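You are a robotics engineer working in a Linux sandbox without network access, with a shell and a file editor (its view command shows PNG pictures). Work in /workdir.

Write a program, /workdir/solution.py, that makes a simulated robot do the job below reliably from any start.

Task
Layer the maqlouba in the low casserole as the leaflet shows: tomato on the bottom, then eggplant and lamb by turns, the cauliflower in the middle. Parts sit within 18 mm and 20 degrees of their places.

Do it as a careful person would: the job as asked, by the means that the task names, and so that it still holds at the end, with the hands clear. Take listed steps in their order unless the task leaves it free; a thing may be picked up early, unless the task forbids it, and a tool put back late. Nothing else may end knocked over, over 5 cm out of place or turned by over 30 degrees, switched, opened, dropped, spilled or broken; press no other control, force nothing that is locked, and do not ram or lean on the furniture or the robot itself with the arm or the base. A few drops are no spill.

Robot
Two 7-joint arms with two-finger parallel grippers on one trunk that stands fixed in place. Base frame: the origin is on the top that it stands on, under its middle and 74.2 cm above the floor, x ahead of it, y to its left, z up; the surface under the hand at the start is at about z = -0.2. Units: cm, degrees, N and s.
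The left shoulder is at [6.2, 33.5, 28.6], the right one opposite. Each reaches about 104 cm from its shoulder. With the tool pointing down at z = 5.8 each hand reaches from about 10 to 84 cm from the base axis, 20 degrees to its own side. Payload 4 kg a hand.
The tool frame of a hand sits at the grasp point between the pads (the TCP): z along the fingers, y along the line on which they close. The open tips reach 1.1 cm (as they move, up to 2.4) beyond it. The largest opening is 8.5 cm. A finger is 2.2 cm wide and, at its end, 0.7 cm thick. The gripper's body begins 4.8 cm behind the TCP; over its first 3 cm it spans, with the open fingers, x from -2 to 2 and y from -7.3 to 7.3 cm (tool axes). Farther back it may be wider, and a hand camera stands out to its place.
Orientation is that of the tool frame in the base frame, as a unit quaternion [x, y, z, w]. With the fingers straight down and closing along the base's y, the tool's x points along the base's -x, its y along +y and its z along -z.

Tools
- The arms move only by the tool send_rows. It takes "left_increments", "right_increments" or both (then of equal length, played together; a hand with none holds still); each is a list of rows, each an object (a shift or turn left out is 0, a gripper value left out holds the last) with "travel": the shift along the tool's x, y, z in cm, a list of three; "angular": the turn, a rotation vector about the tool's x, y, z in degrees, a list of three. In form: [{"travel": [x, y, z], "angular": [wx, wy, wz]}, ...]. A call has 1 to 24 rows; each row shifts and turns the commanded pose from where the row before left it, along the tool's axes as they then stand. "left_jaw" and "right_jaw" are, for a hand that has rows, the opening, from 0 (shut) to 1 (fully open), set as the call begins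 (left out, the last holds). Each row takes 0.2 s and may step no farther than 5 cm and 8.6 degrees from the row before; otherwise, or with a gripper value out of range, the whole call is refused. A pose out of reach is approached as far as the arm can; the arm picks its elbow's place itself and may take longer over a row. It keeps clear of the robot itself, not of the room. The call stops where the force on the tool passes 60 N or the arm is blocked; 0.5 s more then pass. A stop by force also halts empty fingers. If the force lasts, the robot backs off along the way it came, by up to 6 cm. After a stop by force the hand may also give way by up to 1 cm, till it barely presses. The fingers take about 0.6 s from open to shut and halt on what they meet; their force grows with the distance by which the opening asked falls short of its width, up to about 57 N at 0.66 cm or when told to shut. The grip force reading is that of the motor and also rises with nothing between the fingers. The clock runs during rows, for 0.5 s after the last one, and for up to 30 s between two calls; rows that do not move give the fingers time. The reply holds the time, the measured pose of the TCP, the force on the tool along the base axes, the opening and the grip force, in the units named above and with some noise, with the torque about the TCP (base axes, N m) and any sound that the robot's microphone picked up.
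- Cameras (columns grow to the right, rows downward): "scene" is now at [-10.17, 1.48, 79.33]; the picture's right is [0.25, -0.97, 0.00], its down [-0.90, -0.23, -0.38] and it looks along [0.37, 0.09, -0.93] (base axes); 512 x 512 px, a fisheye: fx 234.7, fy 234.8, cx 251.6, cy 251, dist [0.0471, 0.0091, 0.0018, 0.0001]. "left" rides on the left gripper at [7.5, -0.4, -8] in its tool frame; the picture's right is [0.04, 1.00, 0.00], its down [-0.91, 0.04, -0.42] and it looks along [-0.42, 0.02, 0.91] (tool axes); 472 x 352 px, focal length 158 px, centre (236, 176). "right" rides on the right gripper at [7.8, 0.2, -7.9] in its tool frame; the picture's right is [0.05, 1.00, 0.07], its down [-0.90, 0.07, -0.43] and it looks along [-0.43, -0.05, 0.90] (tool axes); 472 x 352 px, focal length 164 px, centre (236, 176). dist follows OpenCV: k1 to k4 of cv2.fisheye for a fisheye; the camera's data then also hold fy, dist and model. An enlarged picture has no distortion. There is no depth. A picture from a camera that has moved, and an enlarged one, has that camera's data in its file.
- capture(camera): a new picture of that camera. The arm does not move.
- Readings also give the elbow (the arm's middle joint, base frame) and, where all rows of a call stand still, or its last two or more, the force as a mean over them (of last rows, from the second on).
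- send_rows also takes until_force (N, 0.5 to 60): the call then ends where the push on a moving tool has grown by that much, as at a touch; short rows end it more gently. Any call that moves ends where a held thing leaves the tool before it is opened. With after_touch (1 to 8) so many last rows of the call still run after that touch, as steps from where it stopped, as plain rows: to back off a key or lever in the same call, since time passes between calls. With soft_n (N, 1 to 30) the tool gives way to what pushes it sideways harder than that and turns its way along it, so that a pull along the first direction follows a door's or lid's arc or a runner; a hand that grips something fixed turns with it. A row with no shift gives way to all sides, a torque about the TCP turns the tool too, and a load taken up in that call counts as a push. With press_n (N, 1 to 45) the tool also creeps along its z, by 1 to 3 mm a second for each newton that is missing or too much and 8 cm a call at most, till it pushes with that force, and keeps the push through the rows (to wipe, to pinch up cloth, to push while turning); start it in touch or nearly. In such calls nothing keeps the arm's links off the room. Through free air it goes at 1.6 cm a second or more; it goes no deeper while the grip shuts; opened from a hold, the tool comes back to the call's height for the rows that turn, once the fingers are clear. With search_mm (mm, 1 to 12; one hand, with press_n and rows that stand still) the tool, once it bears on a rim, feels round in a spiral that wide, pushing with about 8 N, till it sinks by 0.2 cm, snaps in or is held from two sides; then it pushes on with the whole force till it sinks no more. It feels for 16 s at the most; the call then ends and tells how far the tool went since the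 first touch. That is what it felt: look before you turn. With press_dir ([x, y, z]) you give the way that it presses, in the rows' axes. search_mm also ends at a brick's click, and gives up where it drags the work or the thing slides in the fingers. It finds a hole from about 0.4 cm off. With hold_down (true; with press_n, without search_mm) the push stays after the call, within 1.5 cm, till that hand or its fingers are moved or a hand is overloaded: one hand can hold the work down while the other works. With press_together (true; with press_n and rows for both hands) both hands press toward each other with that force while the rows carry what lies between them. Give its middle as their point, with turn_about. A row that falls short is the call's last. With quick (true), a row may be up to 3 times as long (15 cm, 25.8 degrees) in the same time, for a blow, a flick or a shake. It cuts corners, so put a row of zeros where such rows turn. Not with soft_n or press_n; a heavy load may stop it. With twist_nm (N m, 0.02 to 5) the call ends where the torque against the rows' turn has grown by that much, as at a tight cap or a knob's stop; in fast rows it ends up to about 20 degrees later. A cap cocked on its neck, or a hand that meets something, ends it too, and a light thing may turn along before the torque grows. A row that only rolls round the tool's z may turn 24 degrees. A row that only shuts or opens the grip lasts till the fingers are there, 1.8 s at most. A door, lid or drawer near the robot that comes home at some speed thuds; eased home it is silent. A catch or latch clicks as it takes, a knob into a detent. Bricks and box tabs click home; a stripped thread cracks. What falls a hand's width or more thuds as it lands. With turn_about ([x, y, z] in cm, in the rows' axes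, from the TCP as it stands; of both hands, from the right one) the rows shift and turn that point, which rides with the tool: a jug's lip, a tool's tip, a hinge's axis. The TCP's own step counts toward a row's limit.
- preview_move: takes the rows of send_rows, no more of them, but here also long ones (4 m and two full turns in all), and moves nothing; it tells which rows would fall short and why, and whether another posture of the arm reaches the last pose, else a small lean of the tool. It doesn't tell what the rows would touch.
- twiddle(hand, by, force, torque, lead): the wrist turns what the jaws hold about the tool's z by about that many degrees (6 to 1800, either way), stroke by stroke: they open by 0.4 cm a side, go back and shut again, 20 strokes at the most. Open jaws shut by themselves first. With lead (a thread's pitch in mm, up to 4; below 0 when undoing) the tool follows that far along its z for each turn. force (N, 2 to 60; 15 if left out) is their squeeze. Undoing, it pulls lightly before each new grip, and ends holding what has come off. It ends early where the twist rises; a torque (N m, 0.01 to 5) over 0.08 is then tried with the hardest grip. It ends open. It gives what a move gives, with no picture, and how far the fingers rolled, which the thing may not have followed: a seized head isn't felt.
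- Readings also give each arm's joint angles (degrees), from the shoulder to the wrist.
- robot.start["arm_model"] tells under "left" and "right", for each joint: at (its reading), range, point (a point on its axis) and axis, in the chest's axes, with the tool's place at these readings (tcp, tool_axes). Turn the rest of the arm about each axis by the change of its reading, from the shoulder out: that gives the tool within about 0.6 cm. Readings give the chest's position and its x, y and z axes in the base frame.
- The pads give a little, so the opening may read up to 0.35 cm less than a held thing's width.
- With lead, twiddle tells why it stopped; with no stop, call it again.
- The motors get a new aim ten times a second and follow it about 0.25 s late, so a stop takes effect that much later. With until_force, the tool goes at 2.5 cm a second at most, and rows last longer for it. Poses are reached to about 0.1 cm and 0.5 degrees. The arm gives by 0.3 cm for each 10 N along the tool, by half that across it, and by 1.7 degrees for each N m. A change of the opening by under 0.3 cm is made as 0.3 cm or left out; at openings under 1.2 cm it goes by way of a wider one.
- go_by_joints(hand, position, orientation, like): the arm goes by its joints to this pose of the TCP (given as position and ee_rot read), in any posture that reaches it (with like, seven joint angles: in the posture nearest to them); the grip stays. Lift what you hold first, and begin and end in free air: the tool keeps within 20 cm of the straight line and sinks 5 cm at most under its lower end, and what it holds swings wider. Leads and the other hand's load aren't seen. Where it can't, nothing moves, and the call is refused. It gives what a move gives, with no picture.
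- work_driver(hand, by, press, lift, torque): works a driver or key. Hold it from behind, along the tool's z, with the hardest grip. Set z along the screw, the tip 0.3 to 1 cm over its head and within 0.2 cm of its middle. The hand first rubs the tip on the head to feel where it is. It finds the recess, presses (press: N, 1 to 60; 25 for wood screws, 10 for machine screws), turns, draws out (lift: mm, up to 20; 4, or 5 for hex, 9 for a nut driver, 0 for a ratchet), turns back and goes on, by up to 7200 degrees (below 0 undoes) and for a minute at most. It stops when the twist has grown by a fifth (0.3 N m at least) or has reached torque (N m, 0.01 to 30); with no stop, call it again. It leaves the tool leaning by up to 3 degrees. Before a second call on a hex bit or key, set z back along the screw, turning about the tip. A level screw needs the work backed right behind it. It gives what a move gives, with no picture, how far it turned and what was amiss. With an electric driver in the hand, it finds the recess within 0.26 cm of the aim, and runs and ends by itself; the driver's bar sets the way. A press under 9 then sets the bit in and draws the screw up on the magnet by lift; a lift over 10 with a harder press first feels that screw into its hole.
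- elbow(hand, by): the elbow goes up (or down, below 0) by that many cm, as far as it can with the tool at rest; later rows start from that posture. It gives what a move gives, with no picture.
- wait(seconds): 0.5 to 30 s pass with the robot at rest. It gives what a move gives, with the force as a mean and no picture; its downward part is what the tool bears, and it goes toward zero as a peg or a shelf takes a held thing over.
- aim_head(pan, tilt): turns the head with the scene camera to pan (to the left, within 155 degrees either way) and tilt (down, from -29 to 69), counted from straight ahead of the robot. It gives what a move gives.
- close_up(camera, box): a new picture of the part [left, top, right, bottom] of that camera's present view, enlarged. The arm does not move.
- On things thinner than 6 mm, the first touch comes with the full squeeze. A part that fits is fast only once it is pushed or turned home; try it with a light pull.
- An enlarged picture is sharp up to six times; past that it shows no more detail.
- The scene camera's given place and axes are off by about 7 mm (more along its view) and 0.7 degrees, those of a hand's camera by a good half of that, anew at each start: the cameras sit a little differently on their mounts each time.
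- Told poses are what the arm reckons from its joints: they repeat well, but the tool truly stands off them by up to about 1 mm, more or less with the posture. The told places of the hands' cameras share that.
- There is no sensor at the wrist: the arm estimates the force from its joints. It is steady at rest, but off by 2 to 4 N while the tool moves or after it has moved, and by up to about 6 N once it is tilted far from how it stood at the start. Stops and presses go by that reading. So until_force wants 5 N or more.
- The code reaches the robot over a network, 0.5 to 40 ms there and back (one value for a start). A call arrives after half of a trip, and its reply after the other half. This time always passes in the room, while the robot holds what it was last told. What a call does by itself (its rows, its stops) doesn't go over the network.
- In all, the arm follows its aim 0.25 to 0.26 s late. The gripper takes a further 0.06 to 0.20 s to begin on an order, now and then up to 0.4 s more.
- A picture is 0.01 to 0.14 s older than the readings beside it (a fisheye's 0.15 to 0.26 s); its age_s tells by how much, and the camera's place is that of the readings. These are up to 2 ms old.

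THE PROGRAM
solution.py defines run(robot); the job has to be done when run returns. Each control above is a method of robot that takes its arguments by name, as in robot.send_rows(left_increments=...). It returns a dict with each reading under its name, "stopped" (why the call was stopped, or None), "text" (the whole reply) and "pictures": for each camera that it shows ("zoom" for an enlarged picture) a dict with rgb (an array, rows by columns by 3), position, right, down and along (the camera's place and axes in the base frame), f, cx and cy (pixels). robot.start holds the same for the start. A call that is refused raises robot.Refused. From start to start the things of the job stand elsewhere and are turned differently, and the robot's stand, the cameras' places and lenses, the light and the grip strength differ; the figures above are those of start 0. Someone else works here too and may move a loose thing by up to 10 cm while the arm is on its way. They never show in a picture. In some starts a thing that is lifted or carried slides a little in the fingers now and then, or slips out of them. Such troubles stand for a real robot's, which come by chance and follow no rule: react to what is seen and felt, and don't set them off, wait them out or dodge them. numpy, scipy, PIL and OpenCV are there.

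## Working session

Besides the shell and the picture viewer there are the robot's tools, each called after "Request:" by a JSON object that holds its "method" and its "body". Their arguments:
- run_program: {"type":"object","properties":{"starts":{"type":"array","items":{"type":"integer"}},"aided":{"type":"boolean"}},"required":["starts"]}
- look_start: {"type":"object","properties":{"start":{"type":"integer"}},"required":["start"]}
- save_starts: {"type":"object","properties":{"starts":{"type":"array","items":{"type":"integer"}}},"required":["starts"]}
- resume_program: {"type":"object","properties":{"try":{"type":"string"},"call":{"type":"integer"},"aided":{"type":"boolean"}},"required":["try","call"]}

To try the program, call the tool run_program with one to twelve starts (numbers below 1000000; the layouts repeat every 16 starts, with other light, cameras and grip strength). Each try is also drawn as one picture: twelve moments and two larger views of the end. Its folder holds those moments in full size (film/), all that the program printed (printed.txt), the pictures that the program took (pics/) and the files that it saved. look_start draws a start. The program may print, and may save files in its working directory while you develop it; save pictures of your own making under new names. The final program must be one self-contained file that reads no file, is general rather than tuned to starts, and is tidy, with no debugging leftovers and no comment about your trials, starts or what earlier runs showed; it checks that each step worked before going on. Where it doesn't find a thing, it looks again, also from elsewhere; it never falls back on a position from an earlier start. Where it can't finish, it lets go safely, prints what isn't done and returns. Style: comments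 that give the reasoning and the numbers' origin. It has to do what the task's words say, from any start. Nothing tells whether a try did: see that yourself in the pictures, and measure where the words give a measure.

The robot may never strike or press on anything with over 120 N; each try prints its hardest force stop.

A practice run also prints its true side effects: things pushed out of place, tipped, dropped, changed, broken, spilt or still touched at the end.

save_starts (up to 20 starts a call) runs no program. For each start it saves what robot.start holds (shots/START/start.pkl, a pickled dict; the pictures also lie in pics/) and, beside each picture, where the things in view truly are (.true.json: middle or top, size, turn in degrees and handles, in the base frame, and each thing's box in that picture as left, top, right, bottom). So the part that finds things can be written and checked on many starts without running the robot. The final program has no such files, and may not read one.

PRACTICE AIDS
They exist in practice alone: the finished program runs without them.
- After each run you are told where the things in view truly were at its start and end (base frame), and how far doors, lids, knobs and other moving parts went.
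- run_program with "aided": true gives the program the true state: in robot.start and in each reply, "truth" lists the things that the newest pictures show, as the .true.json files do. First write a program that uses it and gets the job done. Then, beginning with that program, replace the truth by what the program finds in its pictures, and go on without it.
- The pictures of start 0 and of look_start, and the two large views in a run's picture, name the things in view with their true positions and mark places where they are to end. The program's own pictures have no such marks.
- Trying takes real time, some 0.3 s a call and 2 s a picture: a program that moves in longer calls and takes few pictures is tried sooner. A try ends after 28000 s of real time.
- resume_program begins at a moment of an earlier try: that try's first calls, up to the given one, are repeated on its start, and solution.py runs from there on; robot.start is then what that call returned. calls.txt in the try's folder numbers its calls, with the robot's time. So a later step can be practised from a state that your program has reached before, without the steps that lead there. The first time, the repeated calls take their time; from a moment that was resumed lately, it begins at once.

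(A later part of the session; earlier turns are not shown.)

Request:
{"method": "run_program", "body": {"starts": [142,144,128,48,110,129,137,139], "aided": true}}

```text
start 142: the program ran to its end; ended at 892 s after 551 calls; force stops 0; side effects: none; picture: runs/049_start142/film.png
truly, at the start (base frame, cm): low casserole middle [37.5, 8.4, 4.1], turned -93.0 degrees; tomato slice middle [39.6, 38.3, 1.6], turned 45.0 degrees; tomato slice middle [14.6, -12.8, 0.4], turned 79.0 degrees; tomato slice middle [16.4, -36.7, 0.4], turned -120.0 degrees; tomato slice middle [28.0, -14.6, 1.6], turned -81.0 degrees; tomato slice middle [32.2, -32.1, 1.6], turned 161.0 degrees; tomato slice middle [44.8, -14.0, 1.6], turned -72.0 degrees; tomato slice middle [48.8, -27.3, 1.6], turned 91.0 degrees; eggplant slice middle [49.7, 45.4, 0.6], turned 81.0 degrees; lamb chunk middle [19.7, 39.9, 1.4], turned -118.0 degrees; eggplant slice middle [18.4, 32.0, 0.6], turned -15.0 degrees; lamb chunk middle [56.3, 38.9, 1.4], turned -85.0 degrees; eggplant slice middle [39.3, -24.7, 1.7], turned 104.0 degrees; lamb chunk middle [37.3, 44.8, 1.4], turned 179.0 degrees; cauliflower floret middle [27.1, 46.3, 1.5], turned -3.0 degrees; white cutting board middle [35.7, -21.1, 0.4], turned -97.0 degrees
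truly, at the end (base frame, cm): low casserole middle [37.5, 8.4, 4.1], turned -93.0 degrees; tomato slice middle [38.2, 15.6, 0.9], turned -78.0 degrees; tomato slice middle [31.3, 12.0, 0.9], turned -23.0 degrees; tomato slice middle [43.9, 12.1, 0.9], turned 61.0 degrees; tomato slice middle [31.0, 5.3, 0.9], turned -56.0 degrees; tomato slice middle [37.5, 1.4, 0.9], turned -139.0 degrees; tomato slice middle [37.5, 8.5, 0.9], turned -79.0 degrees; tomato slice middle [43.4, 4.2, 0.9], turned 119.0 degrees; eggplant slice middle [34.5, 14.6, 2.4], turned 79.0 degrees; lamb chunk middle [40.2, 3.0, 3.2], turned -152.0 degrees; eggplant slice middle [33.6, 2.7, 2.4], turned 42.0 degrees; lamb chunk middle [31.4, 8.8, 3.2], turned -92.0 degrees; eggplant slice middle [44.1, 8.1, 2.4], turned 101.0 degrees; lamb chunk middle [41.4, 14.1, 3.2], turned 145.0 degrees; cauliflower floret middle [37.5, 8.4, 3.3], turned 39.0 degrees; white cutting board middle [35.7, -21.1, 0.4], turned -97.0 degrees

start 144: the program ran to its end; ended at 1182 s after 710 calls; force stops 0; side effects: none; picture: runs/049_start144/film.png
truly, at the start (base frame, cm): low casserole middle [34.5, -5.5, 4.0], turned -87.0 degrees; tomato slice middle [59.4, -31.8, 0.4], turned -49.0 degrees; tomato slice middle [21.8, -42.0, 1.5], turned 49.0 degrees; tomato slice middle [40.8, -44.1, 1.5], turned -97.0 degrees; tomato slice middle [10.0, 2.0, 0.4], turned -76.0 degrees; tomato slice middle [28.9, -27.7, 1.5], turned 124.0 degrees; tomato slice middle [41.2, -32.0, 1.5], turned 76.0 degrees; tomato slice middle [20.5, -28.2, 1.5], turned -12.0 degrees; eggplant slice middle [16.3, 30.4, 0.5], turned 168.0 degrees; lamb chunk middle [18.8, 15.4, 2.6], turned -10.0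 degrees; eggplant slice middle [34.3, 21.8, 1.8], turned -114.0 degrees; lamb chunk middle [24.5, 17.6, 2.6], turned -149.0 degrees; eggplant slice middle [43.8, 31.8, 1.7], turned -156.0 degrees; lamb chunk middle [29.2, 34.1, 1.4], turned -47.0 degrees; cauliflower floret middle [41.8, 14.8, 2.7], turned 30.0 degrees; leaflet middle [61.4, -4.2, 13.0], turned -87.0 degrees
truly, at the end (base frame, cm): low casserole middle [34.5, -5.5, 4.0], turned -87.0 degrees; tomato slice middle [40.6, -8.9, 0.9], turned -124.0 degrees; tomato slice middle [34.4, 1.6, 0.9], turned -40.0 degrees; tomato slice middle [28.4, -9.1, 0.9], turned -97.0 degrees; tomato slice middle [28.1, -2.6, 0.9], turned -130.0 degrees; tomato slice middle [35.2, -12.3, 0.9], turned -155.0 degrees; tomato slice middle [34.6, -5.4, 0.9], turned 79.0 degrees; tomato slice middle [40.3, -1.3, 0.9], turned 144.0 degrees; eggplant slice middle [31.4, -11.4, 2.3], turned -129.0 degrees; lamb chunk middle [28.9, -5.7, 3.1], turned -88.0 degrees; eggplant slice middle [40.9, -5.1, 2.3], turned -67.0 degrees; lamb chunk middle [37.8, -10.5, 3.1], turned -146.0 degrees; eggplant slice middle [30.9, 0.3, 2.3], turned -134.0 degrees; lamb chunk middle [37.2, -0.2, 3.1], turned -28.0 degrees; cauliflower floret middle [34.5, -5.4, 3.2], turned -19.0 degrees; white cutting board middle [32.0, -38.5, 0.3], turned -91.0 degrees

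start 128: the program ran to its end; ended at 1293 s after 809 calls; force stops 0; side effects: none; picture: runs/049_start128/film.png
truly, at the start (base frame, cm): low casserole middle [34.5, -5.5, 4.0], turned -87.0 degrees; tomato slice middle [59.4, -31.8, 0.4], turned -49.0 degrees; tomato slice middle [21.8, -42.0, 1.5], turned 49.0 degrees; tomato slice middle [40.8, -44.1, 1.5], turned -97.0 degrees; tomato slice middle [10.0, 2.0, 0.4], turned -76.0 degrees; tomato slice middle [28.9, -27.7, 1.5], turned 124.0 degrees; tomato slice middle [41.2, -32.0, 1.5], turned 76.0 degrees; tomato slice middle [20.5, -28.2, 1.5], turned -12.0 degrees; eggplant slice middle [16.3, 30.4, 0.5], turned 168.0 degrees; lamb chunk middle [18.8, 15.4, 2.6], turned -10.0 degrees; eggplant slice middle [34.3, 21.8, 1.8], turned -114.0 degrees; lamb chunk middle [24.5, 17.6, 2.6], turned -149.0 degrees; eggplant slice middle [43.8, 31.8, 1.7], turned -156.0 degrees; lamb chunk middle [29.2, 34.1, 1.4], turned -47.0 degrees; cauliflower floret middle [41.8, 14.8, 2.7], turned 30.0 degrees; leaflet middle [61.4, -4.2, 13.0], turned -87.0 degrees
truly, at the end (base frame, cm): low casserole middle [34.5, -5.5, 4.0], turned -87.0 degrees; tomato slice middle [34.5, 1.5, 0.9], turned -33.0 degrees; tomato slice middle [28.4, -9.1, 0.9], turned 50.0 degrees; tomato slice middle [34.5, -5.5, 0.9], turned -95.0 degrees; tomato slice middle [28.0, -2.5, 0.9], turned -131.0 degrees; tomato slice middle [40.2, -1.5, 0.9], turned -130.0 degrees; tomato slice middle [40.7, -8.9, 0.9], turned 82.0 degrees; tomato slice middle [35.1, -12.5, 0.9], turned 38.0 degrees; eggplant slice middle [31.5, -11.7, 2.3], turned -113.0 degrees; lamb chunk middle [37.1, -0.3, 3.1], turned -27.0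 degrees; eggplant slice middle [40.9, -5.1, 2.3], turned -82.0 degrees; lamb chunk middle [37.8, -10.6, 3.1], turned -148.0 degrees; eggplant slice middle [31.1, 0.2, 2.3], turned -150.0 degrees; lamb chunk middle [28.6, -5.6, 3.1], turned 94.0 degrees; cauliflower floret middle [34.5, -5.7, 3.2], turned 2.0 degrees; small serving board middle [32.2, 20.0, 0.4], turned -80.0 degrees

start 48: the program ran to its end; ended at 1205 s after 811 calls; force stops 0; side effects: none; picture: runs/049_start48/film.png
truly, at the start (base frame, cm): low casserole middle [34.5, -5.5, 4.0], turned -87.0 degrees; tomato slice middle [59.4, -31.8, 0.4], turned -49.0 degrees; tomato slice middle [21.8, -42.0, 1.5], turned 49.0 degrees; tomato slice middle [40.8, -44.1, 1.5], turned -97.0 degrees; tomato slice middle [10.0, 2.0, 0.4], turned -76.0 degrees; tomato slice middle [28.9, -27.7, 1.5], turned 124.0 degrees; tomato slice middle [41.2, -32.0, 1.5], turned 76.0 degrees; tomato slice middle [20.5, -28.2, 1.5], turned -12.0 degrees; eggplant slice middle [16.3, 30.4, 0.5], turned 168.0 degrees; lamb chunk middle [18.8, 15.4, 2.6], turned -10.0 degrees; eggplant slice middle [34.3, 21.8, 1.8], turned -114.0 degrees; lamb chunk middle [24.5, 17.6, 2.6], turned -149.0 degrees; eggplant slice middle [43.8, 31.8, 1.7], turned -156.0 degrees; lamb chunk middle [29.2, 34.1, 1.4], turned -47.0 degrees; cauliflower floret middle [41.8, 14.8, 2.7], turned 30.0 degrees; leaflet middle [61.4, -4.2, 13.0], turned -87.0 degrees
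truly, at the end (base frame, cm): low casserole middle [34.5, -5.5, 4.0], turned -87.0 degrees; tomato slice middle [34.5, 1.5, 0.9], turned -19.0 degrees; tomato slice middle [35.1, -12.6, 0.9], turned 114.0 degrees; tomato slice middle [34.5, -5.5, 0.9], turned -94.0 degrees; tomato slice middle [28.2, -9.1, 0.9], turned -76.0 degrees; tomato slice middle [40.0, -1.6, 0.9], turned -126.0 degrees; tomato slice middle [40.5, -9.0, 0.9], turned 76.0 degrees; tomato slice middle [27.9, -2.4, 0.9], turned -67.0 degrees; eggplant slice middle [31.4, -11.4, 2.3], turned -114.0 degrees; lamb chunk middle [28.6, -5.8, 3.1], turned 91.0 degrees; eggplant slice middle [40.9, -5.3, 2.3], turned -112.0 degrees; lamb chunk middle [37.3, -0.2, 3.1], turned 153.0 degrees; eggplant slice middle [30.9, 0.2, 2.3], turned -151.0 degrees; lamb chunk middle [37.6, -10.4, 3.1], turned 34.0 degrees; cauliflower floret middle [34.4, -5.4, 3.2], turned 119.0 degrees; white cutting board middle [32.0, -38.5, 0.3], turned -91.0 degrees

start 110: the program ran to its end; ended at 909 s after 586 calls; force stops 0; side effects: none; picture: runs/049_start110/film.png
truly, at the start (base frame, cm): low casserole middle [37.5, 8.4, 4.1], turned -93.0 degrees; tomato slice middle [39.6, 38.3, 1.6], turned 45.0 degrees; tomato slice middle [14.6, -12.8, 0.4], turned 79.0 degrees; tomato slice middle [16.4, -36.7, 0.4], turned -120.0 degrees; tomato slice middle [28.0, -14.6, 1.6], turned -81.0 degrees; tomato slice middle [32.2, -32.1, 1.6], turned 161.0 degrees; tomato slice middle [44.8, -14.0, 1.6], turned -72.0 degrees; tomato slice middle [48.8, -27.3, 1.6], turned 91.0 degrees; eggplant slice middle [49.7, 45.4, 0.6], turned 81.0 degrees; lamb chunk middle [19.7, 39.9, 1.4], turned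 -118.0 degrees; eggplant slice middle [18.4, 32.0, 0.6], turned -15.0 degrees; lamb chunk middle [56.3, 38.9, 1.4], turned -85.0 degrees; eggplant slice middle [39.3, -24.7, 1.7], turned 104.0 degrees; lamb chunk middle [37.3, 44.8, 1.4], turned 179.0 degrees; cauliflower floret middle [27.1, 46.3, 1.5], turned -3.0 degrees; leaflet middle [64.7, 7.4, 13.0], turned -93.0 degrees
truly, at the end (base frame, cm): low casserole middle [37.5, 8.4, 4.1], turned -93.0 degrees; tomato slice middle [38.3, 15.5, 0.9], turned 24.0 degrees; tomato slice middle [43.8, 11.9, 0.9], turned 78.0 degrees; tomato slice middle [31.2, 12.1, 0.9], turned 178.0 degrees; tomato slice middle [37.4, 1.3, 0.9], turned -81.0 degrees; tomato slice middle [31.2, 5.5, 0.9], turned 170.0 degrees; tomato slice middle [37.6, 8.5, 0.9], turned -75.0 degrees; tomato slice middle [43.3, 4.2, 0.9], turned 101.0 degrees; eggplant slice middle [34.4, 14.5, 2.4], turned 78.0 degrees; lamb chunk middle [40.3, 3.1, 3.2], turned -153.0 degrees; eggplant slice middle [33.7, 2.8, 2.4], turned -17.0 degrees; lamb chunk middle [31.3, 8.7, 3.2], turned -94.0 degrees; eggplant slice middle [44.2, 8.0, 2.4], turned 116.0 degrees; lamb chunk middle [41.3, 14.1, 3.2], turned 145.0 degrees; cauliflower floret middle [37.7, 8.4, 3.3], turned 54.0 degrees; white cutting board middle [35.7, -21.1, 0.4], turned -97.0 degrees

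start 129: the program ran to its end; ended at 826 s after 526 calls; force stops 0; side effects: none; picture: runs/049_start129/film.png
truly, at the start (base frame, cm): low casserole middle [39.2, -27.9, 3.5], turned -91.0 degrees; tomato slice middle [30.4, -45.2, 1.2], turned -149.0 degrees; tomato slice middle [28.7, -76.0, 0.0], turned 11.0 degrees; tomato slice middle [43.9, -62.9, 1.2], turned 41.0 degrees; tomato slice middle [32.0, -61.3, 1.2], turned -97.0 degrees; tomato slice middle [24.1, -5.6, 1.2], turned -102.0 degrees; tomato slice middle [51.8, -59.5, 1.2], turned 25.0 degrees; eggplant slice middle [50.2, -47.3, 1.4], turned 56.0 degrees; lamb chunk middle [17.5, -9.7, 1.0], turned -80.0 degrees; eggplant slice middle [52.0, 7.2, 0.2], turned 44.0 degrees; lamb chunk middle [32.3, -3.8, 2.2], turned 52.0 degrees; eggplant slice middle [47.4, -11.0, 1.3], turned 172.0 degrees; lamb chunk middle [28.4, 4.6, 2.2], turned 162.0 degrees; cauliflower floret middle [42.2, 13.3, 1.0], turned 69.0 degrees; white cutting board middle [40.9, -55.5, 0.0], turned -82.0 degrees; small serving board middle [37.5, -2.7, 0.0], turned -104.0 degrees
truly, at the end (base frame, cm): low casserole middle [39.2, -27.9, 3.5], turned -91.0 degrees; tomato slice middle [33.2, -30.8, 0.5], turned -153.0 degrees; tomato slice middle [33.2, -24.3, 0.5], turned 174.0 degrees; tomato slice middle [45.0, -24.3, 0.5], turned -63.0 degrees; tomato slice middle [39.2, -28.0, 0.5], turned 40.0 degrees; tomato slice middle [44.8, -31.6, 0.5], turned -100.0 degrees; tomato slice middle [39.7, -21.1, 0.5], turned -91.0 degrees; tomato slice middle [39.4, -34.7, 0.5], turned 72.0 degrees; eggplant slice middle [35.9, -33.4, 1.9], turned 69.0 degrees; lamb chunk middle [33.6, -27.8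, 2.7], turned -90.0 degrees; eggplant slice middle [36.3, -22.3, 1.9], turned 73.0 degrees; lamb chunk middle [41.8, -32.9, 2.7], turned 29.0 degrees; eggplant slice middle [45.7, -28.0, 1.9], turned 125.0 degrees; lamb chunk middle [42.1, -23.0, 2.7], turned 149.0 degrees; cauliflower floret middle [39.4, -27.9, 2.7], turned 54.0 degrees; white cutting board middle [40.9, -55.5, 0.0], turned -82.0 degrees

start 137: the program ran to its end; ended at 848 s after 519 calls; force stops 0; side effects: none; picture: runs/049_start137/film.png
truly, at the start (base frame, cm): low casserole middle [29.0, -21.2, 3.4], turned -89.0 degrees; tomato slice middle [0.5, -43.2, -0.2], turned -73.0 degrees; tomato slice middle [16.5, -39.6, 0.9], turned -123.0 degrees; tomato slice middle [37.2, -53.1, 0.9], turned 133.0 degrees; tomato slice middle [30.8, -47.1, 0.9], turned 114.0 degrees; tomato slice middle [34.0, -62.5, 0.9], turned 29.0 degrees; tomato slice middle [39.9, -39.6, 0.9], turned 147.0 degrees; tomato slice middle [45.1, -54.9, 0.9], turned -91.0 degrees; eggplant slice middle [9.5, 8.1, 0.5], turned -111.0 degrees; lamb chunk middle [29.9, 17.1, 0.8], turned -95.0 degrees; eggplant slice middle [11.6, -2.0, 0.8], turned -57.0 degrees; lamb chunk middle [14.7, 17.4, 0.8], turned 92.0 degrees; eggplant slice middle [37.1, 15.0, 0.7], turned -63.0 degrees; lamb chunk middle [27.2, -0.1, 1.9], turned -168.0 degrees; cauliflower floret middle [8.3, -10.9, 0.8], turned 117.0 degrees; white cutting board middle [30.8, -49.9, -0.3], turned -86.0 degrees
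truly, at the end (base frame, cm): low casserole middle [29.0, -21.2, 3.4], turned -89.0 degrees; tomato slice middle [34.9, -17.4, 0.3], turned -55.0 degrees; tomato slice middle [22.8, -24.6, 0.3], turned -50.0 degrees; tomato slice middle [35.1, -24.9, 0.3], turned 86.0 degrees; tomato slice middle [22.7, -18.1, 0.3], turned -171.0 degrees; tomato slice middle [29.1, -21.2, 0.3], turned 29.0 degrees; tomato slice middle [29.5, -28.2, 0.3], turned 0.0 degrees; tomato slice middle [29.3, -14.1, 0.3], turned -62.0 degrees; eggplant slice middle [25.4, -15.5, 1.7], turned -155.0 degrees; lamb chunk middle [32.0, -26.3, 2.5], turned -147.0 degrees; eggplant slice middle [25.5, -27.1, 1.7], turned -24.0 degrees; lamb chunk middle [23.1, -21.3, 2.5], turned -89.0 degrees; eggplant slice middle [35.5, -21.1, 1.7], turned -47.0 degrees; lamb chunk middle [31.8, -16.0, 2.5], turned 152.0 degrees; cauliflower floret middle [29.3, -20.8, 2.6], turned 156.0 degrees; white cutting board middle [30.8, -49.9, -0.3], turned -86.0 degrees

start 139: the program ran to its end; ended at 845 s after 545 calls; force stops 0; side effects: none; picture: runs/049_start139/film.png
truly, at the start (base frame, cm): low casserole middle [38.2, -28.3, 3.4], turned -88.0 degrees; tomato slice middle [48.8, -46.8, 1.2], turned -94.0 degrees; tomato slice middle [29.3, -78.6, 0.0], turned 45.0 degrees; tomato slice middle [45.9, -69.2, 1.2], turned 74.0 degrees; tomato slice middle [41.5, -56.3, 1.2], turned -99.0 degrees; tomato slice middle [30.3, -57.6, 1.2], turned 163.0 degrees; eggplant slice middle [31.4, 10.1, 0.2], turned -148.0 degrees; lamb chunk middle [26.8, -2.1, 2.1], turned 34.0 degrees; eggplant slice middle [51.7, 0.4, 0.2], turned -82.0 degrees; lamb chunk middle [17.5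, -11.0, 0.9], turned 162.0 degrees; eggplant slice middle [47.5, -10.9, 1.4], turned -64.0 degrees; lamb chunk middle [20.1, 2.0, 0.9], turned 2.0 degrees; cauliflower floret middle [43.0, 10.8, 1.0], turned 160.0 degrees; small serving board middle [36.2, -3.5, 0.0], turned -86.0 degrees; white cutting board middle [40.7, -57.1, 0.0], turned -89.0 degrees; leaflet middle [65.3, -26.6, 12.7], turned -86.0 degrees
truly, at the end (base frame, cm): low casserole middle [38.2, -28.3, 3.4], turned -88.0 degrees; tomato slice middle [38.1, -21.6, 0.5], turned 136.0 degrees; tomato slice middle [38.8, -34.8, 0.5], turned -58.0 degrees; tomato slice middle [32.5, -31.7, 0.5], turned 1.0 degrees; tomato slice middle [32.2, -25.4, 0.5], turned 73.0 degrees; tomato slice middle [43.5, -24.7, 0.5], turned 66.0 degrees; tomato slice middle [38.2, -28.4, 0.5], turned -98.0 degrees; tomato slice middle [43.8, -31.5, 0.5], turned 133.0 degrees; eggplant slice middle [35.0, -23.3, 1.8], turned -116.0 degrees; lamb chunk middle [40.6, -23.5, 2.5], turned -29.0 degrees; eggplant slice middle [35.4, -33.9, 1.8], turned -20.0 degrees; lamb chunk middle [32.7, -28.5, 2.5], turned 95.0 degrees; eggplant slice middle [44.2, -28.1, 1.8], turned -60.0 degrees; lamb chunk middle [41.1, -32.9, 2.5], turned 31.0 degrees; cauliflower floret middle [38.1, -28.3, 2.6], turned 163.0 degrees; white cutting board middle [40.7, -57.1, 0.0], turned -89.0 degrees
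```

```bash
cd /workdir && python dev/sum.py 049 '*' 40
```

```text
== 049_start110
117s SPIKE? [(5.44, 0.8)]
164s SPIKE? [(5.41, 0.2)]
220s hand d[-0.07 -0.01 -0. ] r[-0. 2. -0.] toma [39.62 38.35 12.48] t2 s0.68 err [0.02 0.05 0.28] T0 w-0.22 F0.2
313s hand d[ 0.08 -0.05 0.11] r[-0. 1. 0.] toma [31.12 5.51 12.3 ] t1 s0.79 err [-0.18 0.01 0.1 ] T1 w-0.19 F0.2
353s in pick right 39
353s ~the tomato isn't where it was.
388s inspect left toma [ 14.62 -12.79 0.5 ] 4 -> None
393s SPIKE? [(5.44, 0.0)]
455s hand d[0.04 0.13 0.64] r[ 0. 1. -0.] toma [31.05 12.16 11.61] t1 s0.63 err [ 0.15 -0.04 0.21] T0 w-0.38 F0.6
736s review 2 lamb [31.28 8.64 3.52] t11 s0.51 err [-0.02 -0.06 0.32] T0
792s grasp c3.72 w5.0 o6.8 lean30 dir-118 held[0.17 0. 1.58] j[24. 33. -2.]
11 lines; ez [0.05 0.31]   review 2 t0.3/59 t0.3/27 t0.2/26 t0.3/23 t0.3/24 t0.2/29 t0.2/31 e0.2/72 e0.2/59 e0.3/60 l0.5/62 l0.3/43 l0.3/51 c0.1/62  
== 049_start128
164s hand d[ 0.42 -0.15 0.09] r[-0. 3. 0.] toma [ 41.56 -31.78 12.12] t3 s0.06 err [ 0.46 0.32 10.62] T0 w-0.19 F0.0
164s in lay_down right 12
164s ~the tomato isn't in the fingers.
461s hand d[-1.65 0.12 0.25] r[ -0. -11. 0.] eggp [43.4 33.37 12.01] t16 s0.77 err [ 0. -0.33 0.31] T14 w-0.10 F1.5
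596s hand d[-0.63 -0.09 -0.07] r[1. 0. 0.] lamb [23.93 17.4 11.55] t1 s0.28 err [-0.47 -0.3 8.95] T0 w-0.18 F0.0
596s in lay_down left 79
596s ~the lamb isn't in the fingers.
655s in pick left 82
655s ~stopped in row 4 (left hand): the held thing left the tool.
655s hand d[-0.38 -0.1 -0.04] r[-0. 0. -0.] lamb [23.95 17.55 11.46] t0 s0.26 err [-0.65 0.05 8.86] T0 w-0.10 F0.1
655s in lay_down left 84
655s ~the lamb isn't in the fingers.
722s hand d[-1.72 0.04 0.52] r[-17. 45. -17.] lamb [23.16 16.33 11.27] t46 s0.37 err [-1.34 -1.27 8.67] T0 w-0.18 F0.1
722s in lay_down left 88
722s ~the lamb isn't in the fingers.
942s in lay_down>travel fly left 106
942s ~stopped in row 8 (left hand): the held thing left the tool.
942s hand d[-1.3 -0.11 -0.56] r[-2. -0. 2.] lamb [34.99 19.49 13.35] t3 s0.31 err [-1.71 -6.41 10.45] T80 w-0.21 F0.1
942s in lay_down left 108
942s ~the lamb isn't in the fingers.
1022s inspect left lamb [35.38 18.45 1.92] 4 -> None
1041s release c4.56 [29.12 -5.77 4.01] lean54 j[ -32. 91. -152.]
1041s release c5.68 [29.11 -5.67 4.12] lean45 j[ -29. 80. -151.]
1125s review 2 c0.5/68!
1125s review 3 c0.5/62!
1125s hand d[ 0.01 -0.09 -0. ] r[ 0. -0. -0.] caul [34.42 -5.36 11.74] t164 s0.47 err [ 0.02 0.14 -0.46] T0 w-0.10 F1.5
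1125s release c33.21 [ 40.87 -32.65 4.85] lean14 j[ 45. 19. 114.]
1125s hand d[ 0.18 0.03 -0. ] r[-0. 0. 0.] caul [ 41.2 -31.95 11.82] t135 s0.40 err [ 0.1 0.35 -0.48] T30 w-0.10 F1.7
1125s release c32.65 [ 40.75 -32.78 4.8 ] lean14 j[ 45. 19. 115.]
1125s hand d[-0.06 0.02 -0. ] r[ 0. 0. -0.] caul [ 41.07 -32.14 4.79] t135 s0.42 err [ 0.17 0.36 -0.41] T30 w-0.10 F1.4
1238s review 2 c1.4/48! caul [34.6 -6.17 4.39] t0 s0.48 err [ 0.1 -0.47 1.19] T0
31 lines; ez [-0.05  0.19]   review 3 t0.2/54 t0.2/25 t0.1/26 e0.2/72 e0.2/67 e0.4/62 l0.1/51 l0.3/54 l0.3/50 t0.2/28 t0.3/35 t0.1/25 t0.1/23 c0.2/63  
== 049_start129
356s SPIKE? [(5.19, 0.2)]
1 lines; ez [0.1  0.27]   review 2 t0.4/54 t0.3/26 t0.3/25 t0.4/31 t0.3/27 e0.2/72 e0.3/69 e0.3/73 l0.4/44 l0.3/46 t0.3/29 l0.5/55 t0.2/21 c0.3/69  
== 049_start137
179s SPIKE? [(5.32, 0.0)]
179s in lay_down>travel fly right 12
179s ~stopped in row 17 (right hand): the held thing left the tool.
179s hand d[0.09 0.01 0.65] r[-0. -0. 0.] toma [ 35.02 -17.6 11.16] t0 s0.75 err [-0.08 -0.1 0.16] T2 w-0.27 F0.6
325s SPIKE? [(5.4, 0.3)]
415s release c4.59 [ 34.84 -17.77 2.66] lean20 j[ 98. 19. -14.]
415s release c4.12 [ 34.84 -17.66 2.72] lean21 j[100. 20. -12.]
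564s POT?
789s release c3.83 [ 29.25 -20.95 4.42] lean18 j[-8. 38. 10.]
9 lines; ez [-0.2   0.19]   review 2 t0.2/61 t0.2/39 t0.2/35 t0.2/23 t0.1/33 e0.3/70 e0.3/62 e0.4/64 l0.4/31 l0.3/46 l0.2/52 c0.5/68 t0.2/47 t0.1/47  
== 049_start139
222s POT?
319s in lay_down right 32
319s ~stopped in row 4 (right hand): the held thing left the tool.
319s hand d[ 0.2 -0.01 0.1 ] r[ 0. -0. -0.] toma [ 13.95 -55.76 10.88] t0 s0.13 err [ 0.25 -0.16 10.88] T0 w-0.29 F0.0
319s in lay_down right 34
319s ~the tomato isn't in the fingers.
6 lines; ez [0.05 0.17]   review 2 t0.2/56 t0.2/21 t0.3/28 t0.3/33 t0.1/24 e0.2/69 e0.2/71 e0.2/67 l0.2/46 t0.2/24 l0.4/53 t0.1/30 l0.3/55 c0.2/73  
== 049_start142
175s in pick left 11
175s ~the tomato isn't where it was.
194s hand d[ 0.08 -0.05 0.05] r[ 0. -1. -0.] toma [43.42 4.28 2.88] t1 s0.31 err [0.02 0.08 0.18] T3 w-0.36 F0.2
239s hand d[-0.21 0.02 0.01] r[-0. 2. 0.] toma [ 27.77 -14.57 12.37] t2 s0.61 err [-0.13 0.03 0.07] T0 w-0.20 F0.2
388s inspect left toma [39.61 38.26 1.68] 4 -> None
443s in lay_down right 50
443s ~stopped in row 2 (right hand): the held thing left the tool.
443s hand d[-0.09 -0.05 -0.09] r[-0. 1. 0.] toma [ 16.66 -36.61 12.34] t1 s0.52 err [0.16 0.09 0.24] T0 w-0.20 F0.0
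757s grasp c5.42 w5.0 o6.8 lean30 dir-118 held[0.78 0. 2.27] j[24. 34. -3.]
9 lines; ez [0.03 0.16]   review 2 t0.2/55 t0.2/26 t0.1/26 t0.2/23 t0.1/24 t0.2/30 e0.2/72 e0.2/72 e0.3/66 l0.3/43 l0.6/55 l0.3/40 c0.1/62 t0.2/26  
== 049_start144
503s hand d[-0.01 0.15 -0.01] r[-0. -0. -0.] eggp [40.98 -5.27 12.51] t0 s0.75 err [ 0.08 -0.07 0.21] T1 w-0.03 F0.2
644s hand d[-0.04 0.05 -0.05] r[ 0. -1. -1.] lamb [24.53 17.47 11.36] t1 s0.22 err [ 0.03 -0.13 8.76] T0 w-0.13 F0.1
644s in lay_down left 83
644s ~the lamb isn't in the fingers.
713s hand d[-0.03 -0.08 -0.11] r[-0. -1. -1.] lamb [24.47 17.61 11.41] t1 s0.22 err [-0.03 0.01 8.81] T0 w-0.13 F0.0
713s in lay_down left 87
713s ~the lamb isn't in the fingers.
943s hand d[-0.11 0.03 0. ] r[-0. -0. -0.] caul [41.71 14.93 12.78] t0 s0.28 err [-0.09 0.13 10.08] T0 w-0.13 F0.0
943s in lay_down left 105
943s ~the cauliflower isn't in the fingers.
988s hand d[-0.15 0.08 -0. ] r[-0. -0. -0.] caul [41.64 14.95 12.78] t0 s0.27 err [-0.06 0.15 10.08] T0 w-0.16 F0.0
988s in lay_down left 109
988s ~the cauliflower isn't in the fingers.
1047s hand d[-0.17 0.1 0. ] r[-0. -0. -0.] caul [41.58 14.89 12.78] t0 s0.26 err [-0.02 0.09 10.08] T0 w-0.16 F0.1
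1047s in lay_down left 113
1047s ~the cauliflower isn't in the fingers.
16 lines; ez [-0.05  0.2 ]   review 2 t0.2/54 t0.2/24 t0.1/34 t0.2/27 t0.2/26 t0.2/27 t0.3/27 e0.3/67 e0.2/67 e0.3/64 l0.3/54 l0.2/39 l0.4/43 c0.1/67  
== 049_start48
524s grasp c3.70 w5.9 o7.7 lean38 dir-140 held[0.63 0. 1.59] j[13. 35. 1.]
568s hand d[ 0.29 -0.17 -0.07] r[-1. -1. -1.] lamb [24.72 17.87 11.31] t1 s0.17 err [0.32 0.17 8.71] T0 w-0.14 F0.1
568s in lay_down left 75
568s ~the lamb isn't in the fingers.
614s hand d[ 0.22 -0.1 -0.06] r[-0. -1. -1.] lamb [24.58 17.9 11.31] t1 s0.20 err [0.28 0.1 8.71] T0 w-0.13 F0.0
614s in lay_down left 79
614s ~the lamb isn't in the fingers.
666s hand d[ 0.21 -0.17 -0.09] r[ 0. 0. -1.] lamb [24.4 18.05 11.35] t1 s0.20 err [0.2 0.15 8.75] T0 w-0.17 F0.0
666s in lay_down left 83
666s ~the lamb isn't in the fingers.
872s in pick left 100
872s ~the fingers don't feel the lamb.
972s inspect left lamb [29.26 34.15 1.33] 4 -> None
986s hand d[ 0.28 -0.35 -0.62] r[ 0. 16. 13.] lamb [ 37.53 -11.16 5.61] t16 s0.52 err [-0.27 -0.46 0.51] T4 w-0.10 F2.6
986s in lay_down left 108
986s ~the lamb has slid in the fingers.
986s hand d[-0.1 0.07 0.01] r[3. 0. 1.] lamb [ 37.57 -11.05 12.76] t16 s0.46 err [-0.23 -0.45 0.46] T4 w-0.10 F2.1
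986s release c6.69 [34.23 21.54 3.91] lean33 j[13. 61. -0.]
986s hand d[-0.13 0.09 -0.09] r[ 0. -0. 2.] lamb [34.21 21.77 12.9 ] t1 s0.37 err [ 0.71 -0.63 0.4 ] T19 w-0.10 F1.4
986s release c5.81 [34.34 21.57 3.93] lean33 j[13. 61. 1.]
986s hand d[ 0.07 -0.05 -0.04] r[ 2. 1. -0.] lamb [34.42 21.79 5.03] t2 s0.35 err [ 0.82 -0.61 0.53] T18 w-0.10 F1.6
1102s hand d[ 0.35 0.13 -0. ] r[-0. -0. 0.] caul [41.76 14.53 12.8 ] t0 s0.22 err [ 0.16 -0.27 10.1 ] T0 w-0.13 F0.0
1102s in lay_down left 122
1102s ~the cauliflower isn't in the fingers.
24 lines; ez [-0.1   0.13]   review 2 t0.2/60 t0.1/34 t0.2/33 t0.2/24 t0.1/24 t0.2/30 e0.3/76 e0.1/73 e0.1/68 l0.2/61 l0.3/44 l0.3/48 t0.3/26 c0.2/69  
```

```bash
cd /workdir && cat src/g_job.py
```

```text
# --------------------------------------------------------------------------------------------
# The job
# --------------------------------------------------------------------------------------------
class Job:
    def __init__(self, robot):
        self.robot = robot
        self.arms = [Arm(robot, side) for side in ('left', 'right')]
        self.world = None
        self.busy = None        # the arm that worked last
        self.empty = []         # points at which a close look found nothing
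        self.dropped = set()    # the kinds of which a piece has slipped from the fingers
        self.prepared = False
        self.searches = self.setbacks = self.slips = 0      # since a piece last came to its place

    # ---- moving --------------------------------------------------------------------------

    def rise(self, arm):
        height = self.world.travel_height(arm)
        if arm.position[2] < height - 1.5:
            arm.go_to(under_open_sky(arm.position))
            arm.go_to(at_height(arm.position, height))

    def get_clear(self, arm):
        """Lean a caught wrist 3 cm toward the casserole, over which there is room. The TCP rises
        by as much as that lowers a fingertip."""
        wrist = arm.posture(arm.position, arm.axes)[0]
        aim = wrist + 3 * unit(at_height(self.world.pot.rim - wrist, 0))
        lean = turn(swing(wrist - arm.position, aim - arm.position))
        arm.follow(arm.line(arm.position + 0.4 * UP, lean @ arm.axes, step=0.1))
        arm.caught = False

    def travel(self, arm, position, axes):
        """Joints 1 and 3 may wind against each other, toward their stops, when the upper arm
        passes the vertical. They are wound back before going on, with the wrist 28 cm out."""
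        if abs(arm.read('joint angles')[2]) > 75:
            direction = np.clip(arm.polar()[1], -40, 40)
            poses = arm.from_polar(np.column_stack(
                grid(28, direction + around(60, 15), 24, 0, 0, 0)))
            cost = (self.world.cost(arm, *poses, FULL_OPENING, passing=True)
                    + norm(poses[0] - arm.position) / 100)
            for pose in cheapest(*poses, cost, 1):
                with suppress(NoPath, self.robot.Refused):
                    self.fly(arm, *pose)
                    arm.unwind()
        self.fly(arm, position, axes)

    def fly(self, arm, position, axes):
        """Go to a pose over the things on the table; empty fingers open on the way. Farther to
        the side than ever before, the hand goes slowly and feels for a wall."""
        world = self.world
        self.rise(arm)
        try:
            poses = world.route(arm, position, axes)
            known = world.known_part(arm, poses)
            opening = FULL_OPENING if arm.held is None else None
            arm.go(poses[:known], opening)
            arm.go(poses[known:], opening, until_force=2 * TOUCH_FORCE)
            world.note_visit(arm)
        except Setback:
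            world.failed.append((arm, position, axes))
            raise
        finally:
            arm.raise_elbow()

    def rest(self, arm, point):
        """Take an arm out of the way of work at a point and at the casserole."""
        for position, axes in self.world.resting_poses(arm, point):
            with suppress(NoPath):
                if norm(position - arm.position) > 1:
                    self.travel(arm, position, axes)
                return
        raise NoPath(f"the {arm.side} arm can't get out of the way")

    def use(self, arm, point):
        try:
            self.rest(self.world.other(arm), point)
        except NoPath:
            self.rest(arm, point)
            self.rest(self.world.other(arm), point)
        self.busy = arm
        return arm

    def bother(self, arm, point):
        """The effort of bringing something from a point, more for each failure there."""
        failures = sum(each is arm and level_distance(position, point) < 8
                       for each, position, _ in self.world.failed)
        return effort(arm, point) + effort(arm, self.world.pot.rim) / 2 + 0.6 * failures

    def arm_for(self, point):
        return self.use(min(self.arms, key=lambda arm: self.bother(arm, point)
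                            - 0.3 * (arm is self.busy)), point)

    def fold(self, arm):
        """Draw a hand in and up, where it hides little and looks down on the arm's own foot. It
        comes straight in before it swings, since a wall may be near."""
        distance, direction = arm.polar()[:2]
        arm.go(arm.curve([arm.polar(), [min(distance, 36), direction, 33, 0, 0, 0]]))
        arm.raise_elbow()
        arm.go(arm.curve([arm.polar(), [18, direction, 47, 0, 0, 0], [18, 0, 47, 0, 0, 0]]))

    # ---- looking -------------------------------------------------------------------------

    def overlook(self):
        """Fold the arms; return the casserole and the leaflet as the head sees them, and enlarged
        views of the table with their middles."""
        for arm in self.arms:
            self.fold(arm)
        for pan, tilt in ((-10, 60), (25, 50), (-45, 50)):
            self.robot.aim_head(pan=pan, tilt=tilt)
            scene = View.of(self.robot.capture(camera='scene')['pictures']['scene'])
            # The search covers what both arms reach, on the top that the robot stands on.
            pot, seen = find_rim(scene, Pot(np.array([40, 0, POT_DEPTH]), 0.97, 0), 40, 0.12)
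            leaflet, read = find_leaflet(scene, pot)
            if min(seen, read) > 0.35:
                break
        else:
            raise Setback("the casserole and the leaflet aren't seen")
        tiles = []
        for back, left in product((-19, 17), (-40, 0, 40)):
            middle = at_height(pot.rim, 0) + turn_about(UP, leaflet.backward) @ [back, left, 0]
            reply = self.robot.close_up(camera='scene', box=scene.box_round(circle(middle, 25)))
            tiles.append((View.of(reply['pictures']['zoom']), middle))
        # The hands see what the mast and the arms' columns hide from the head.
        hidden = [(arm, np.array([13, np.sign(arm.shoulder[1]) * out, 0]))
                  for arm in self.arms for out in (12, 52)]
        return pot, leaflet, tiles, [(arm.view(circle(at, 22)), at) for arm, at in hidden]

    def take_stock(self, seen_pot, leaflet, head_tiles, hand_tiles):
        """Find the food in the views from `overlook`."""
        world = self.world
        # The head camera's error shows at the casserole, unless that has been moved since.
        error = world.pot.rim - seen_pot.rim
        error *= norm(error) < 4
        world.leaflet = replace(leaflet, foot=leaflet.foot + error)
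        world.outside, self.empty = [], []
        for view, middle in head_tiles:
            self.note_spots(replace(view, position=view.position + error), middle, 25)
        for view, middle in hand_tiles:
            self.note_spots(view, middle, 22)

    def note_spots(self, view, middle, span):
        """Add what a view shows outside the casserole to the known pieces."""
        world = self.world
        spots = [piece for piece in
                 spot(view, at_height(middle, world.pot.table + 2), span, world.pot.scale)
                 if world.sight_clearance(piece.centre, view.position) > -1.5
                 and world.pot.distance(piece.centre) > 0
                 and world.leaflet.distance(piece.centre) > 0
                 and world.leaflet.local(piece.centre)[0] < LEAFLET_DEPTH
                 and piece.centre[0] > -6       # the table ends behind the robot's feet
                 and all(level_distance(piece.centre, point) > 2 for point in self.empty)]
        for piece in spots:
            if piece.score > SURE_SPOT:
                world.note_free(piece.centre)
        world.outside = distinct(world.outside + spots)
        world.clearings = [point for point in world.clearings if all(
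            level_distance(piece.centre, point) > 6 for piece in spots if piece.score > SURE_SPOT)]
        return spots

    def look(self, arm, point, earlier=(), height=19.0):
        """A view down on a point from another side than the earlier ones."""
        for pose in self.world.viewpoints(arm, point, height, [view.position for view in earlier]):
            try:
                self.travel(arm, *pose)
            except NoPath:
                continue
            return arm.view(circle(point, 0.55 * height))
        self.world.failed.append((arm, point, np.zeros((3, 3))))
        raise Setback("the hand can't look at a place")

    def measure(self, views, point):
        """Fit the pieces round a point outside the casserole; return the one at it, or None."""
        world, gauge = self.world, Gauge(views, point)
        spots = [piece for view in views for piece in self.note_spots(view, point, 11)]
        found = []
        for piece in distinct(spots):
            same = [each.centre for each in spots if same_spot(each.centre, piece.centre)]
            if len(same) > 1 and level_distance(piece.centre, point) < 8:
                found.append(gauge.identify(replace(piece, centre=np.mean(same, axis=0))))
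        found = distinct(filter(None, found))
        settled = np.array([point, *(piece.centre for piece in found)])
        world.outside = found + [piece for piece in world.outside
                                 if not same_spot(piece.centre, settled).any()]
        for piece in found:
            if same_spot(piece.centre, point):
                piece.ledge = gauge.ledge(piece, world.pot.table + BOARD_THICKNESS)
                return piece
        return None

    def inspect(self, arm, guess):
        """Look closely at a piece outside the casserole. If it isn't there, look over the
        surroundings for it and return None."""
        point = at_height(guess.centre, self.world.pot.table + 2)
        views = [self.look(arm, point)]
        views.append(self.look(arm, point, views))
        piece = self.measure(views, point)
        missed = piece is None and guess.score > SURE_SPOT
        # Two views may also mislead about a piece that seems tipped or may have tumbled.
        if missed or piece and (piece.tilt > 45 or piece.kind in self.dropped):
            with suppress(Setback):
                for _ in range(2):
                    views.append(self.look(arm, point, views))
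            piece = self.measure(views, point)
        if piece is None:
            self.empty.append(point)
            if missed:
                self.note_spots(self.look(arm, point, height=34), point, 20)
        return piece

    def review(self, arm):
        """Measure all that should be in the casserole."""
        world = self.world
        middle = world.pot.floor + 2 * UP
        views = [self.look(arm, middle, height=22)]
        for _ in range(2):
            views.append(self.look(arm, middle, views, height=22))
            found, missing = recognise(world.inside, views, world.pot)
            if not missing and not strays(found, world.pot):
                break
            if len(views) == 2 and self.locate_pot(arm):
                return
        world.inside = found
        if missing:
            self.note_spots(self.look(arm, middle, height=40), middle, 25)

    def locate_pot(self, arm):
        """Measure the casserole anew; return whether it has moved. What is in it went along."""
        world, old = self.world, self.world.pot
        self.travel(arm, *world.over_pot(arm, 0, (0, 0, 26)))
        new, _ = fit_rim([arm.view()], old, height_doubt=0.001, camera_doubt=0.001)
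        if norm(new.rim - old.rim) < 0.3 and abs(new.far_handle - old.far_handle) < 2.5:
            return False
        world.pot = replace(new, scale=old.scale)
        axes = turn_about(UP, new.far_handle - old.far_handle)
        world.inside = [piece.moved(new.rim - axes @ old.rim, axes) for piece in world.inside]
        return True

    def calibrate(self, arm):
        """Find the error of a hand camera's mounting, and with it the casserole. Views with the
        hand turned, shifted and lowered give all but the height; a touch of the floor adds that."""
        world = self.world
        views = []
        for roll, rim in ((0, (0, 0, 28)), (-90, (3, 0, 19)), (0, (3, 12, 19)), (90, (3, 0, 19)),
                          (0, (3, -12, 19)), (0, (5, 0, 14))):
            with suppress(NoPath):
                self.travel(arm, *world.over_pot(arm, roll, rim))
                views.append(arm.told_view(circle(world.pot.rim, 17)))
        if len(views) < 3:
            raise Setback("the hand can't look at the casserole from enough sides")
        world.pot, _ = fit_rim(views, world.pot, height_doubt=1.0, camera_doubt=0.4)
        floor, axes = world.pot.floor, arm.axes
        self.travel(arm, at_height(floor, world.travel_height(arm) + 1), axes)
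        arm.go(arm.line(floor + (tip_reach(2.0) + 1.8) * UP), opening=2.0)
        if not arm.feel_way_to(arm.position - 3.5 * UP):
            raise Setback("the casserole's floor isn't felt")
        position, axes = arm.measured_pose()
        felt = position[2] - np.abs(axes[2]) @ [PAD_HALF_WIDTH, 0, tip_reach(arm.opening)]
        world.pot, arm.camera_error = fit_rim(
            views, replace(world.pot, rim=world.pot.rim + (felt - floor[2]) * UP),
            height_doubt=0.02, camera_doubt=0.4)

    def search(self):
        """Look for missing food: by turns from the head, and with the hands all over the table."""
        world = self.world
        self.searches += 1
        if self.searches % 2:
            for arm in self.arms:
                self.rest(arm, world.pot.rim)
            self.take_stock(*self.overlook())
            return
        for left, back in product((-42, -14, 14, 42), (-25, -5, 15)):
            point = world.pot.floor + turn_about(UP, world.leaflet.backward) @ [back, left, 0]
            if world.frame_distance(point) > 3:
                with suppress(Setback):
                    self.note_spots(self.look(self.arm_for(point), point, height=34), point, 20)

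    # ---- handling ------------------------------------------------------------------------

    def pick(self, arm, piece):
        world = self.world
        grasp = plan_grasp(world, arm, piece)
        if grasp is None:
            world.failed.append((arm, piece.centre, np.zeros((3, 3))))
            raise Setback(f'no grasp of the {piece.kind} has room')
        near, entry = grasp.near, under_open_sky(grasp.near)
        self.travel(arm, at_height(entry, max(near[2], world.travel_height(arm))), grasp.axes)
        try:
            arm.go(arm.line(entry), grasp.opening)
            arm.go_to(near)
            gauge = Gauge([arm.view(circle(piece.centre, 6))], piece.centre)
            seen = gauge.refine(piece, (1, 1, 0.01), FIRM)
            if norm(seen.centre - piece.centre) > 0.5 or seen.score < 0.8 * FITS[piece.kind]:
                raise Setback(f"the {piece.kind} isn't where it was")
            if arm.feel_way_to(grasp.position) > 0.6 or arm.caught:
                raise Setback(f'the hand met something beside the {piece.kind}')
            # A slice may slip once by chance; more slips, or a heavier piece's, mean slick pads.
            firmer = 0.4 * (np.clip(self.slips - 1, 0, 2) + (piece.kind in self.dropped))
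            if not arm.grip(grasp.width, GIVES[piece.kind], GRIP_FORCES[piece.kind] + firmer):
                raise Setback(f"the fingers don't feel the {piece.kind}")
        except Setback:
            world.failed.append((arm, grasp.position, grasp.axes))
            piece.measured = False
            arm.set_jaws(grasp.opening)
            arm.follow(arm.line(near))
            raise
        arm.held = grasp.held.moved((grasp.position - arm.position) @ arm.axes, np.eye(3))
        arm.held_width = grasp.width if piece.kind in SLICE_PROFILES else arm.opening + 0.1
        if piece in world.inside:
            world.inside.remove(piece)
        else:
            world.outside.remove(piece)
            if piece.tilt < 5 and (piece.ledge is None or norm(piece.ledge) > 2.5):
                world.clearings.append(piece.centre - piece.reach(-UP) * UP)
        arm.go(arm.line(near, step=1.0))

    def check_grip(self, arm):
        """See how the piece sits in the fingers, which it may have slid in or slipped out of."""
        world, held = self.world, arm.held
        where = held.moved(arm.position, arm.axes)
        view = arm.view(circle(where.centre, 4.5))
        view = replace(view, position=(view.position - arm.position) @ arm.axes,
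                       axes=arm.axes.T @ view.axes)
        seen = find_in_hand(view, held, arm.opening / arm.held_width)
        # Glare may hide its outline, and a tomato may press very lightly; either sign will do.
        if seen.score > CLEAR_OUTLINE or arm.feels_piece():
            arm.held = seen if convincing(seen) else held
            return
        arm.held = None
        self.slips += 1
        self.dropped |= {held.kind} - set(SLICE_PROFILES)       # slices have no wrong side
        arm.set_jaws(FULL_OPENING if arm.position[2] > world.pot.rim[2] else arm.held_width + 0.6)
        fallen = replace(where, centre=at_height(where.centre, world.pot.table + 2),
                         axes=np.eye(3), measured=False, score=1.0, fallen=True)
        (world.inside if world.pot.holds(fallen.centre) else world.outside).append(fallen)
        raise Setback(f"the {held.kind} isn't in the fingers")

    def lay_down(self, arm):
        world = self.world
        height = world.travel_height(arm)
        self.rise(arm)
        for _ in range(4):
            self.check_grip(arm)
            release = plan_release(world, arm, arm.held, arm.held_width)
            if release.position is None:
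                raise Setback(f'there is no room to lay the {arm.held.kind} down')
            above = at_height(release.position, height)
            if norm(above - arm.position) > 2 or norm(turn_vector(arm.axes.T @ release.axes)) > 20:
                self.travel(arm, above, release.axes)
            elif (not world.pot.holds(above) or stands_still(arm.view(), world.pot)
                  or not self.locate_pot(arm)):
                break
        else:
            raise Setback(f'the {arm.held.kind} or the casserole keeps moving')
        arm.go(arm.line(above, release.axes))
        arm.go(arm.line(release.position + 2 * UP, step=1.5))
        # A piece that comes down on a corner would wedge the tomatoes apart.
        planned = arm.held
        self.check_grip(arm)
        if (norm(arm.held.centre - planned.centre) > 0.6
                or norm(turn_vector(arm.held.axes @ planned.axes.T)) > 12):
            raise Setback(f'the {planned.kind} has slid in the fingers')
        if arm.feel_way_to(release.position) > max(0.7, arm.held.size[2] / 3):
            world.failed.append((arm, release.position, release.axes))
            raise Setback(f'the {arm.held.kind} met something on its way down')
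        laid = replace(arm.held.moved(arm.position, arm.axes), measured=False, score=1.0,
                       fallen=False)
        arm.set_jaws(arm.held_width + 0.6)
        arm.held = None
        (world.inside if world.pot.holds(laid.centre) else world.outside).append(laid)
        arm.go(arm.line(above, step=1.5))

    # ---- the order of things -------------------------------------------------------------

    def prepare(self):
        pot, leaflet, *tiles = self.overlook()
        self.world = World(self.arms, replace(pot, far_handle=leaflet.backward), leaflet)
        self.take_stock(pot, leaflet, *tiles)       # roughly, to learn where the table is free
        for arm in self.arms:
            self.calibrate(self.use(arm, pot.rim))
        self.take_stock(pot, leaflet, *tiles)
        self.prepared = True

    def likeliest(self, kind):
        """The piece outside that is surest to be of a kind and easiest to bring, or None."""
        def rank(piece):
            doubt = 0 if piece.kind == kind else 2 + min(unlikeness(kind, piece.tone), 9) / 3
            return (doubt + 4 * (not piece.measured and piece.score < SURE_SPOT) - piece.score
                    + min(self.bother(arm, piece.centre) for arm in self.arms))

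        def possible(piece):
            if piece.measured:
                return piece.kind == kind
            # Each search in vain admits fainter spots. Glare makes slices look like the floret.
            return (piece.score > SURE_SPOT - 0.03 * (1 + self.searches)
                    and self.world.depth_in_free(piece.centre) > -10
                    and (piece.kind in (kind, 'cauliflower')
                         or unlikeness(kind, piece.tone) < UNLIKE - 1 + self.searches))

        return min(filter(possible, self.world.outside), key=rank, default=None)

    def step(self):
        """Do the next thing; return whether the job is done."""
        world = self.world
        caught = [arm for arm in self.arms if arm.caught]
        holding = [arm for arm in self.arms if arm.held is not None]
        if caught and world is not None:
            self.get_clear(caught[0])
        elif not self.prepared:
            self.prepare()
        elif holding:
            self.lay_down(holding[0])
        elif not all(piece.measured for piece in world.inside):
            self.review(self.use(self.busy, world.pot.rim) if self.setbacks < 2
                        else self.arm_for(world.pot.rim))
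        elif stray := in_the_way(world):
            self.pick(self.arm_for(stray.centre), stray)
        elif places := next_places(world):
            guess = self.likeliest(places[0].kind)
            if guess is None:
                # It may also have fallen into the casserole unseen.
                world.inside.append(replace(places[0], measured=False, fallen=True))
                self.search()
                raise Setback(f'no more {places[0].kind} was in sight')
            arm = self.arm_for(guess.centre)
            piece = self.inspect(arm, guess)
            if piece is not None and piece.kind == places[0].kind:
                self.pick(arm, piece)
        else:
            return True
        return False

    def work(self):
        """Step on until the job is done or many steps have brought it no further."""
        fewest, idle = np.inf, 0
        while idle < 40 and self.setbacks < 14:
            try:
                if self.step():
                    return
            except Setback as setback:
                print(f'Trying again: {setback}.')
                self.setbacks += 1
            idle += 1
            if self.prepared and len(open_places(self.world)) < fewest:
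                fewest = len(open_places(self.world))
                idle = self.searches = self.setbacks = self.slips = 0

    def wind_up(self):
        """Put down what is still held, take the hands away and tell what isn't done."""
        if self.world is None:
            print('Not done: nothing has been laid.')
            return
        for arm in self.arms:
            with suppress(Setback, self.robot.Refused):
                if arm.held is not None:
                    arm.feel_way_to(at_height(arm.position, self.world.pot.table))
                    arm.set_jaws(arm.held_width + 0.6)
                    arm.held = None
                self.rest(arm, self.world.pot.rim)
        for step, place in open_places(self.world):
            print(f'Not done: step {step + 2} of the leaflet lacks a piece of {place.kind}.')


def run(robot):
    job = Job(robot)
    try:
        job.work()
    except robot.Refused as refusal:
        print(f'Stopping: {refusal}')
    job.wind_up()
```

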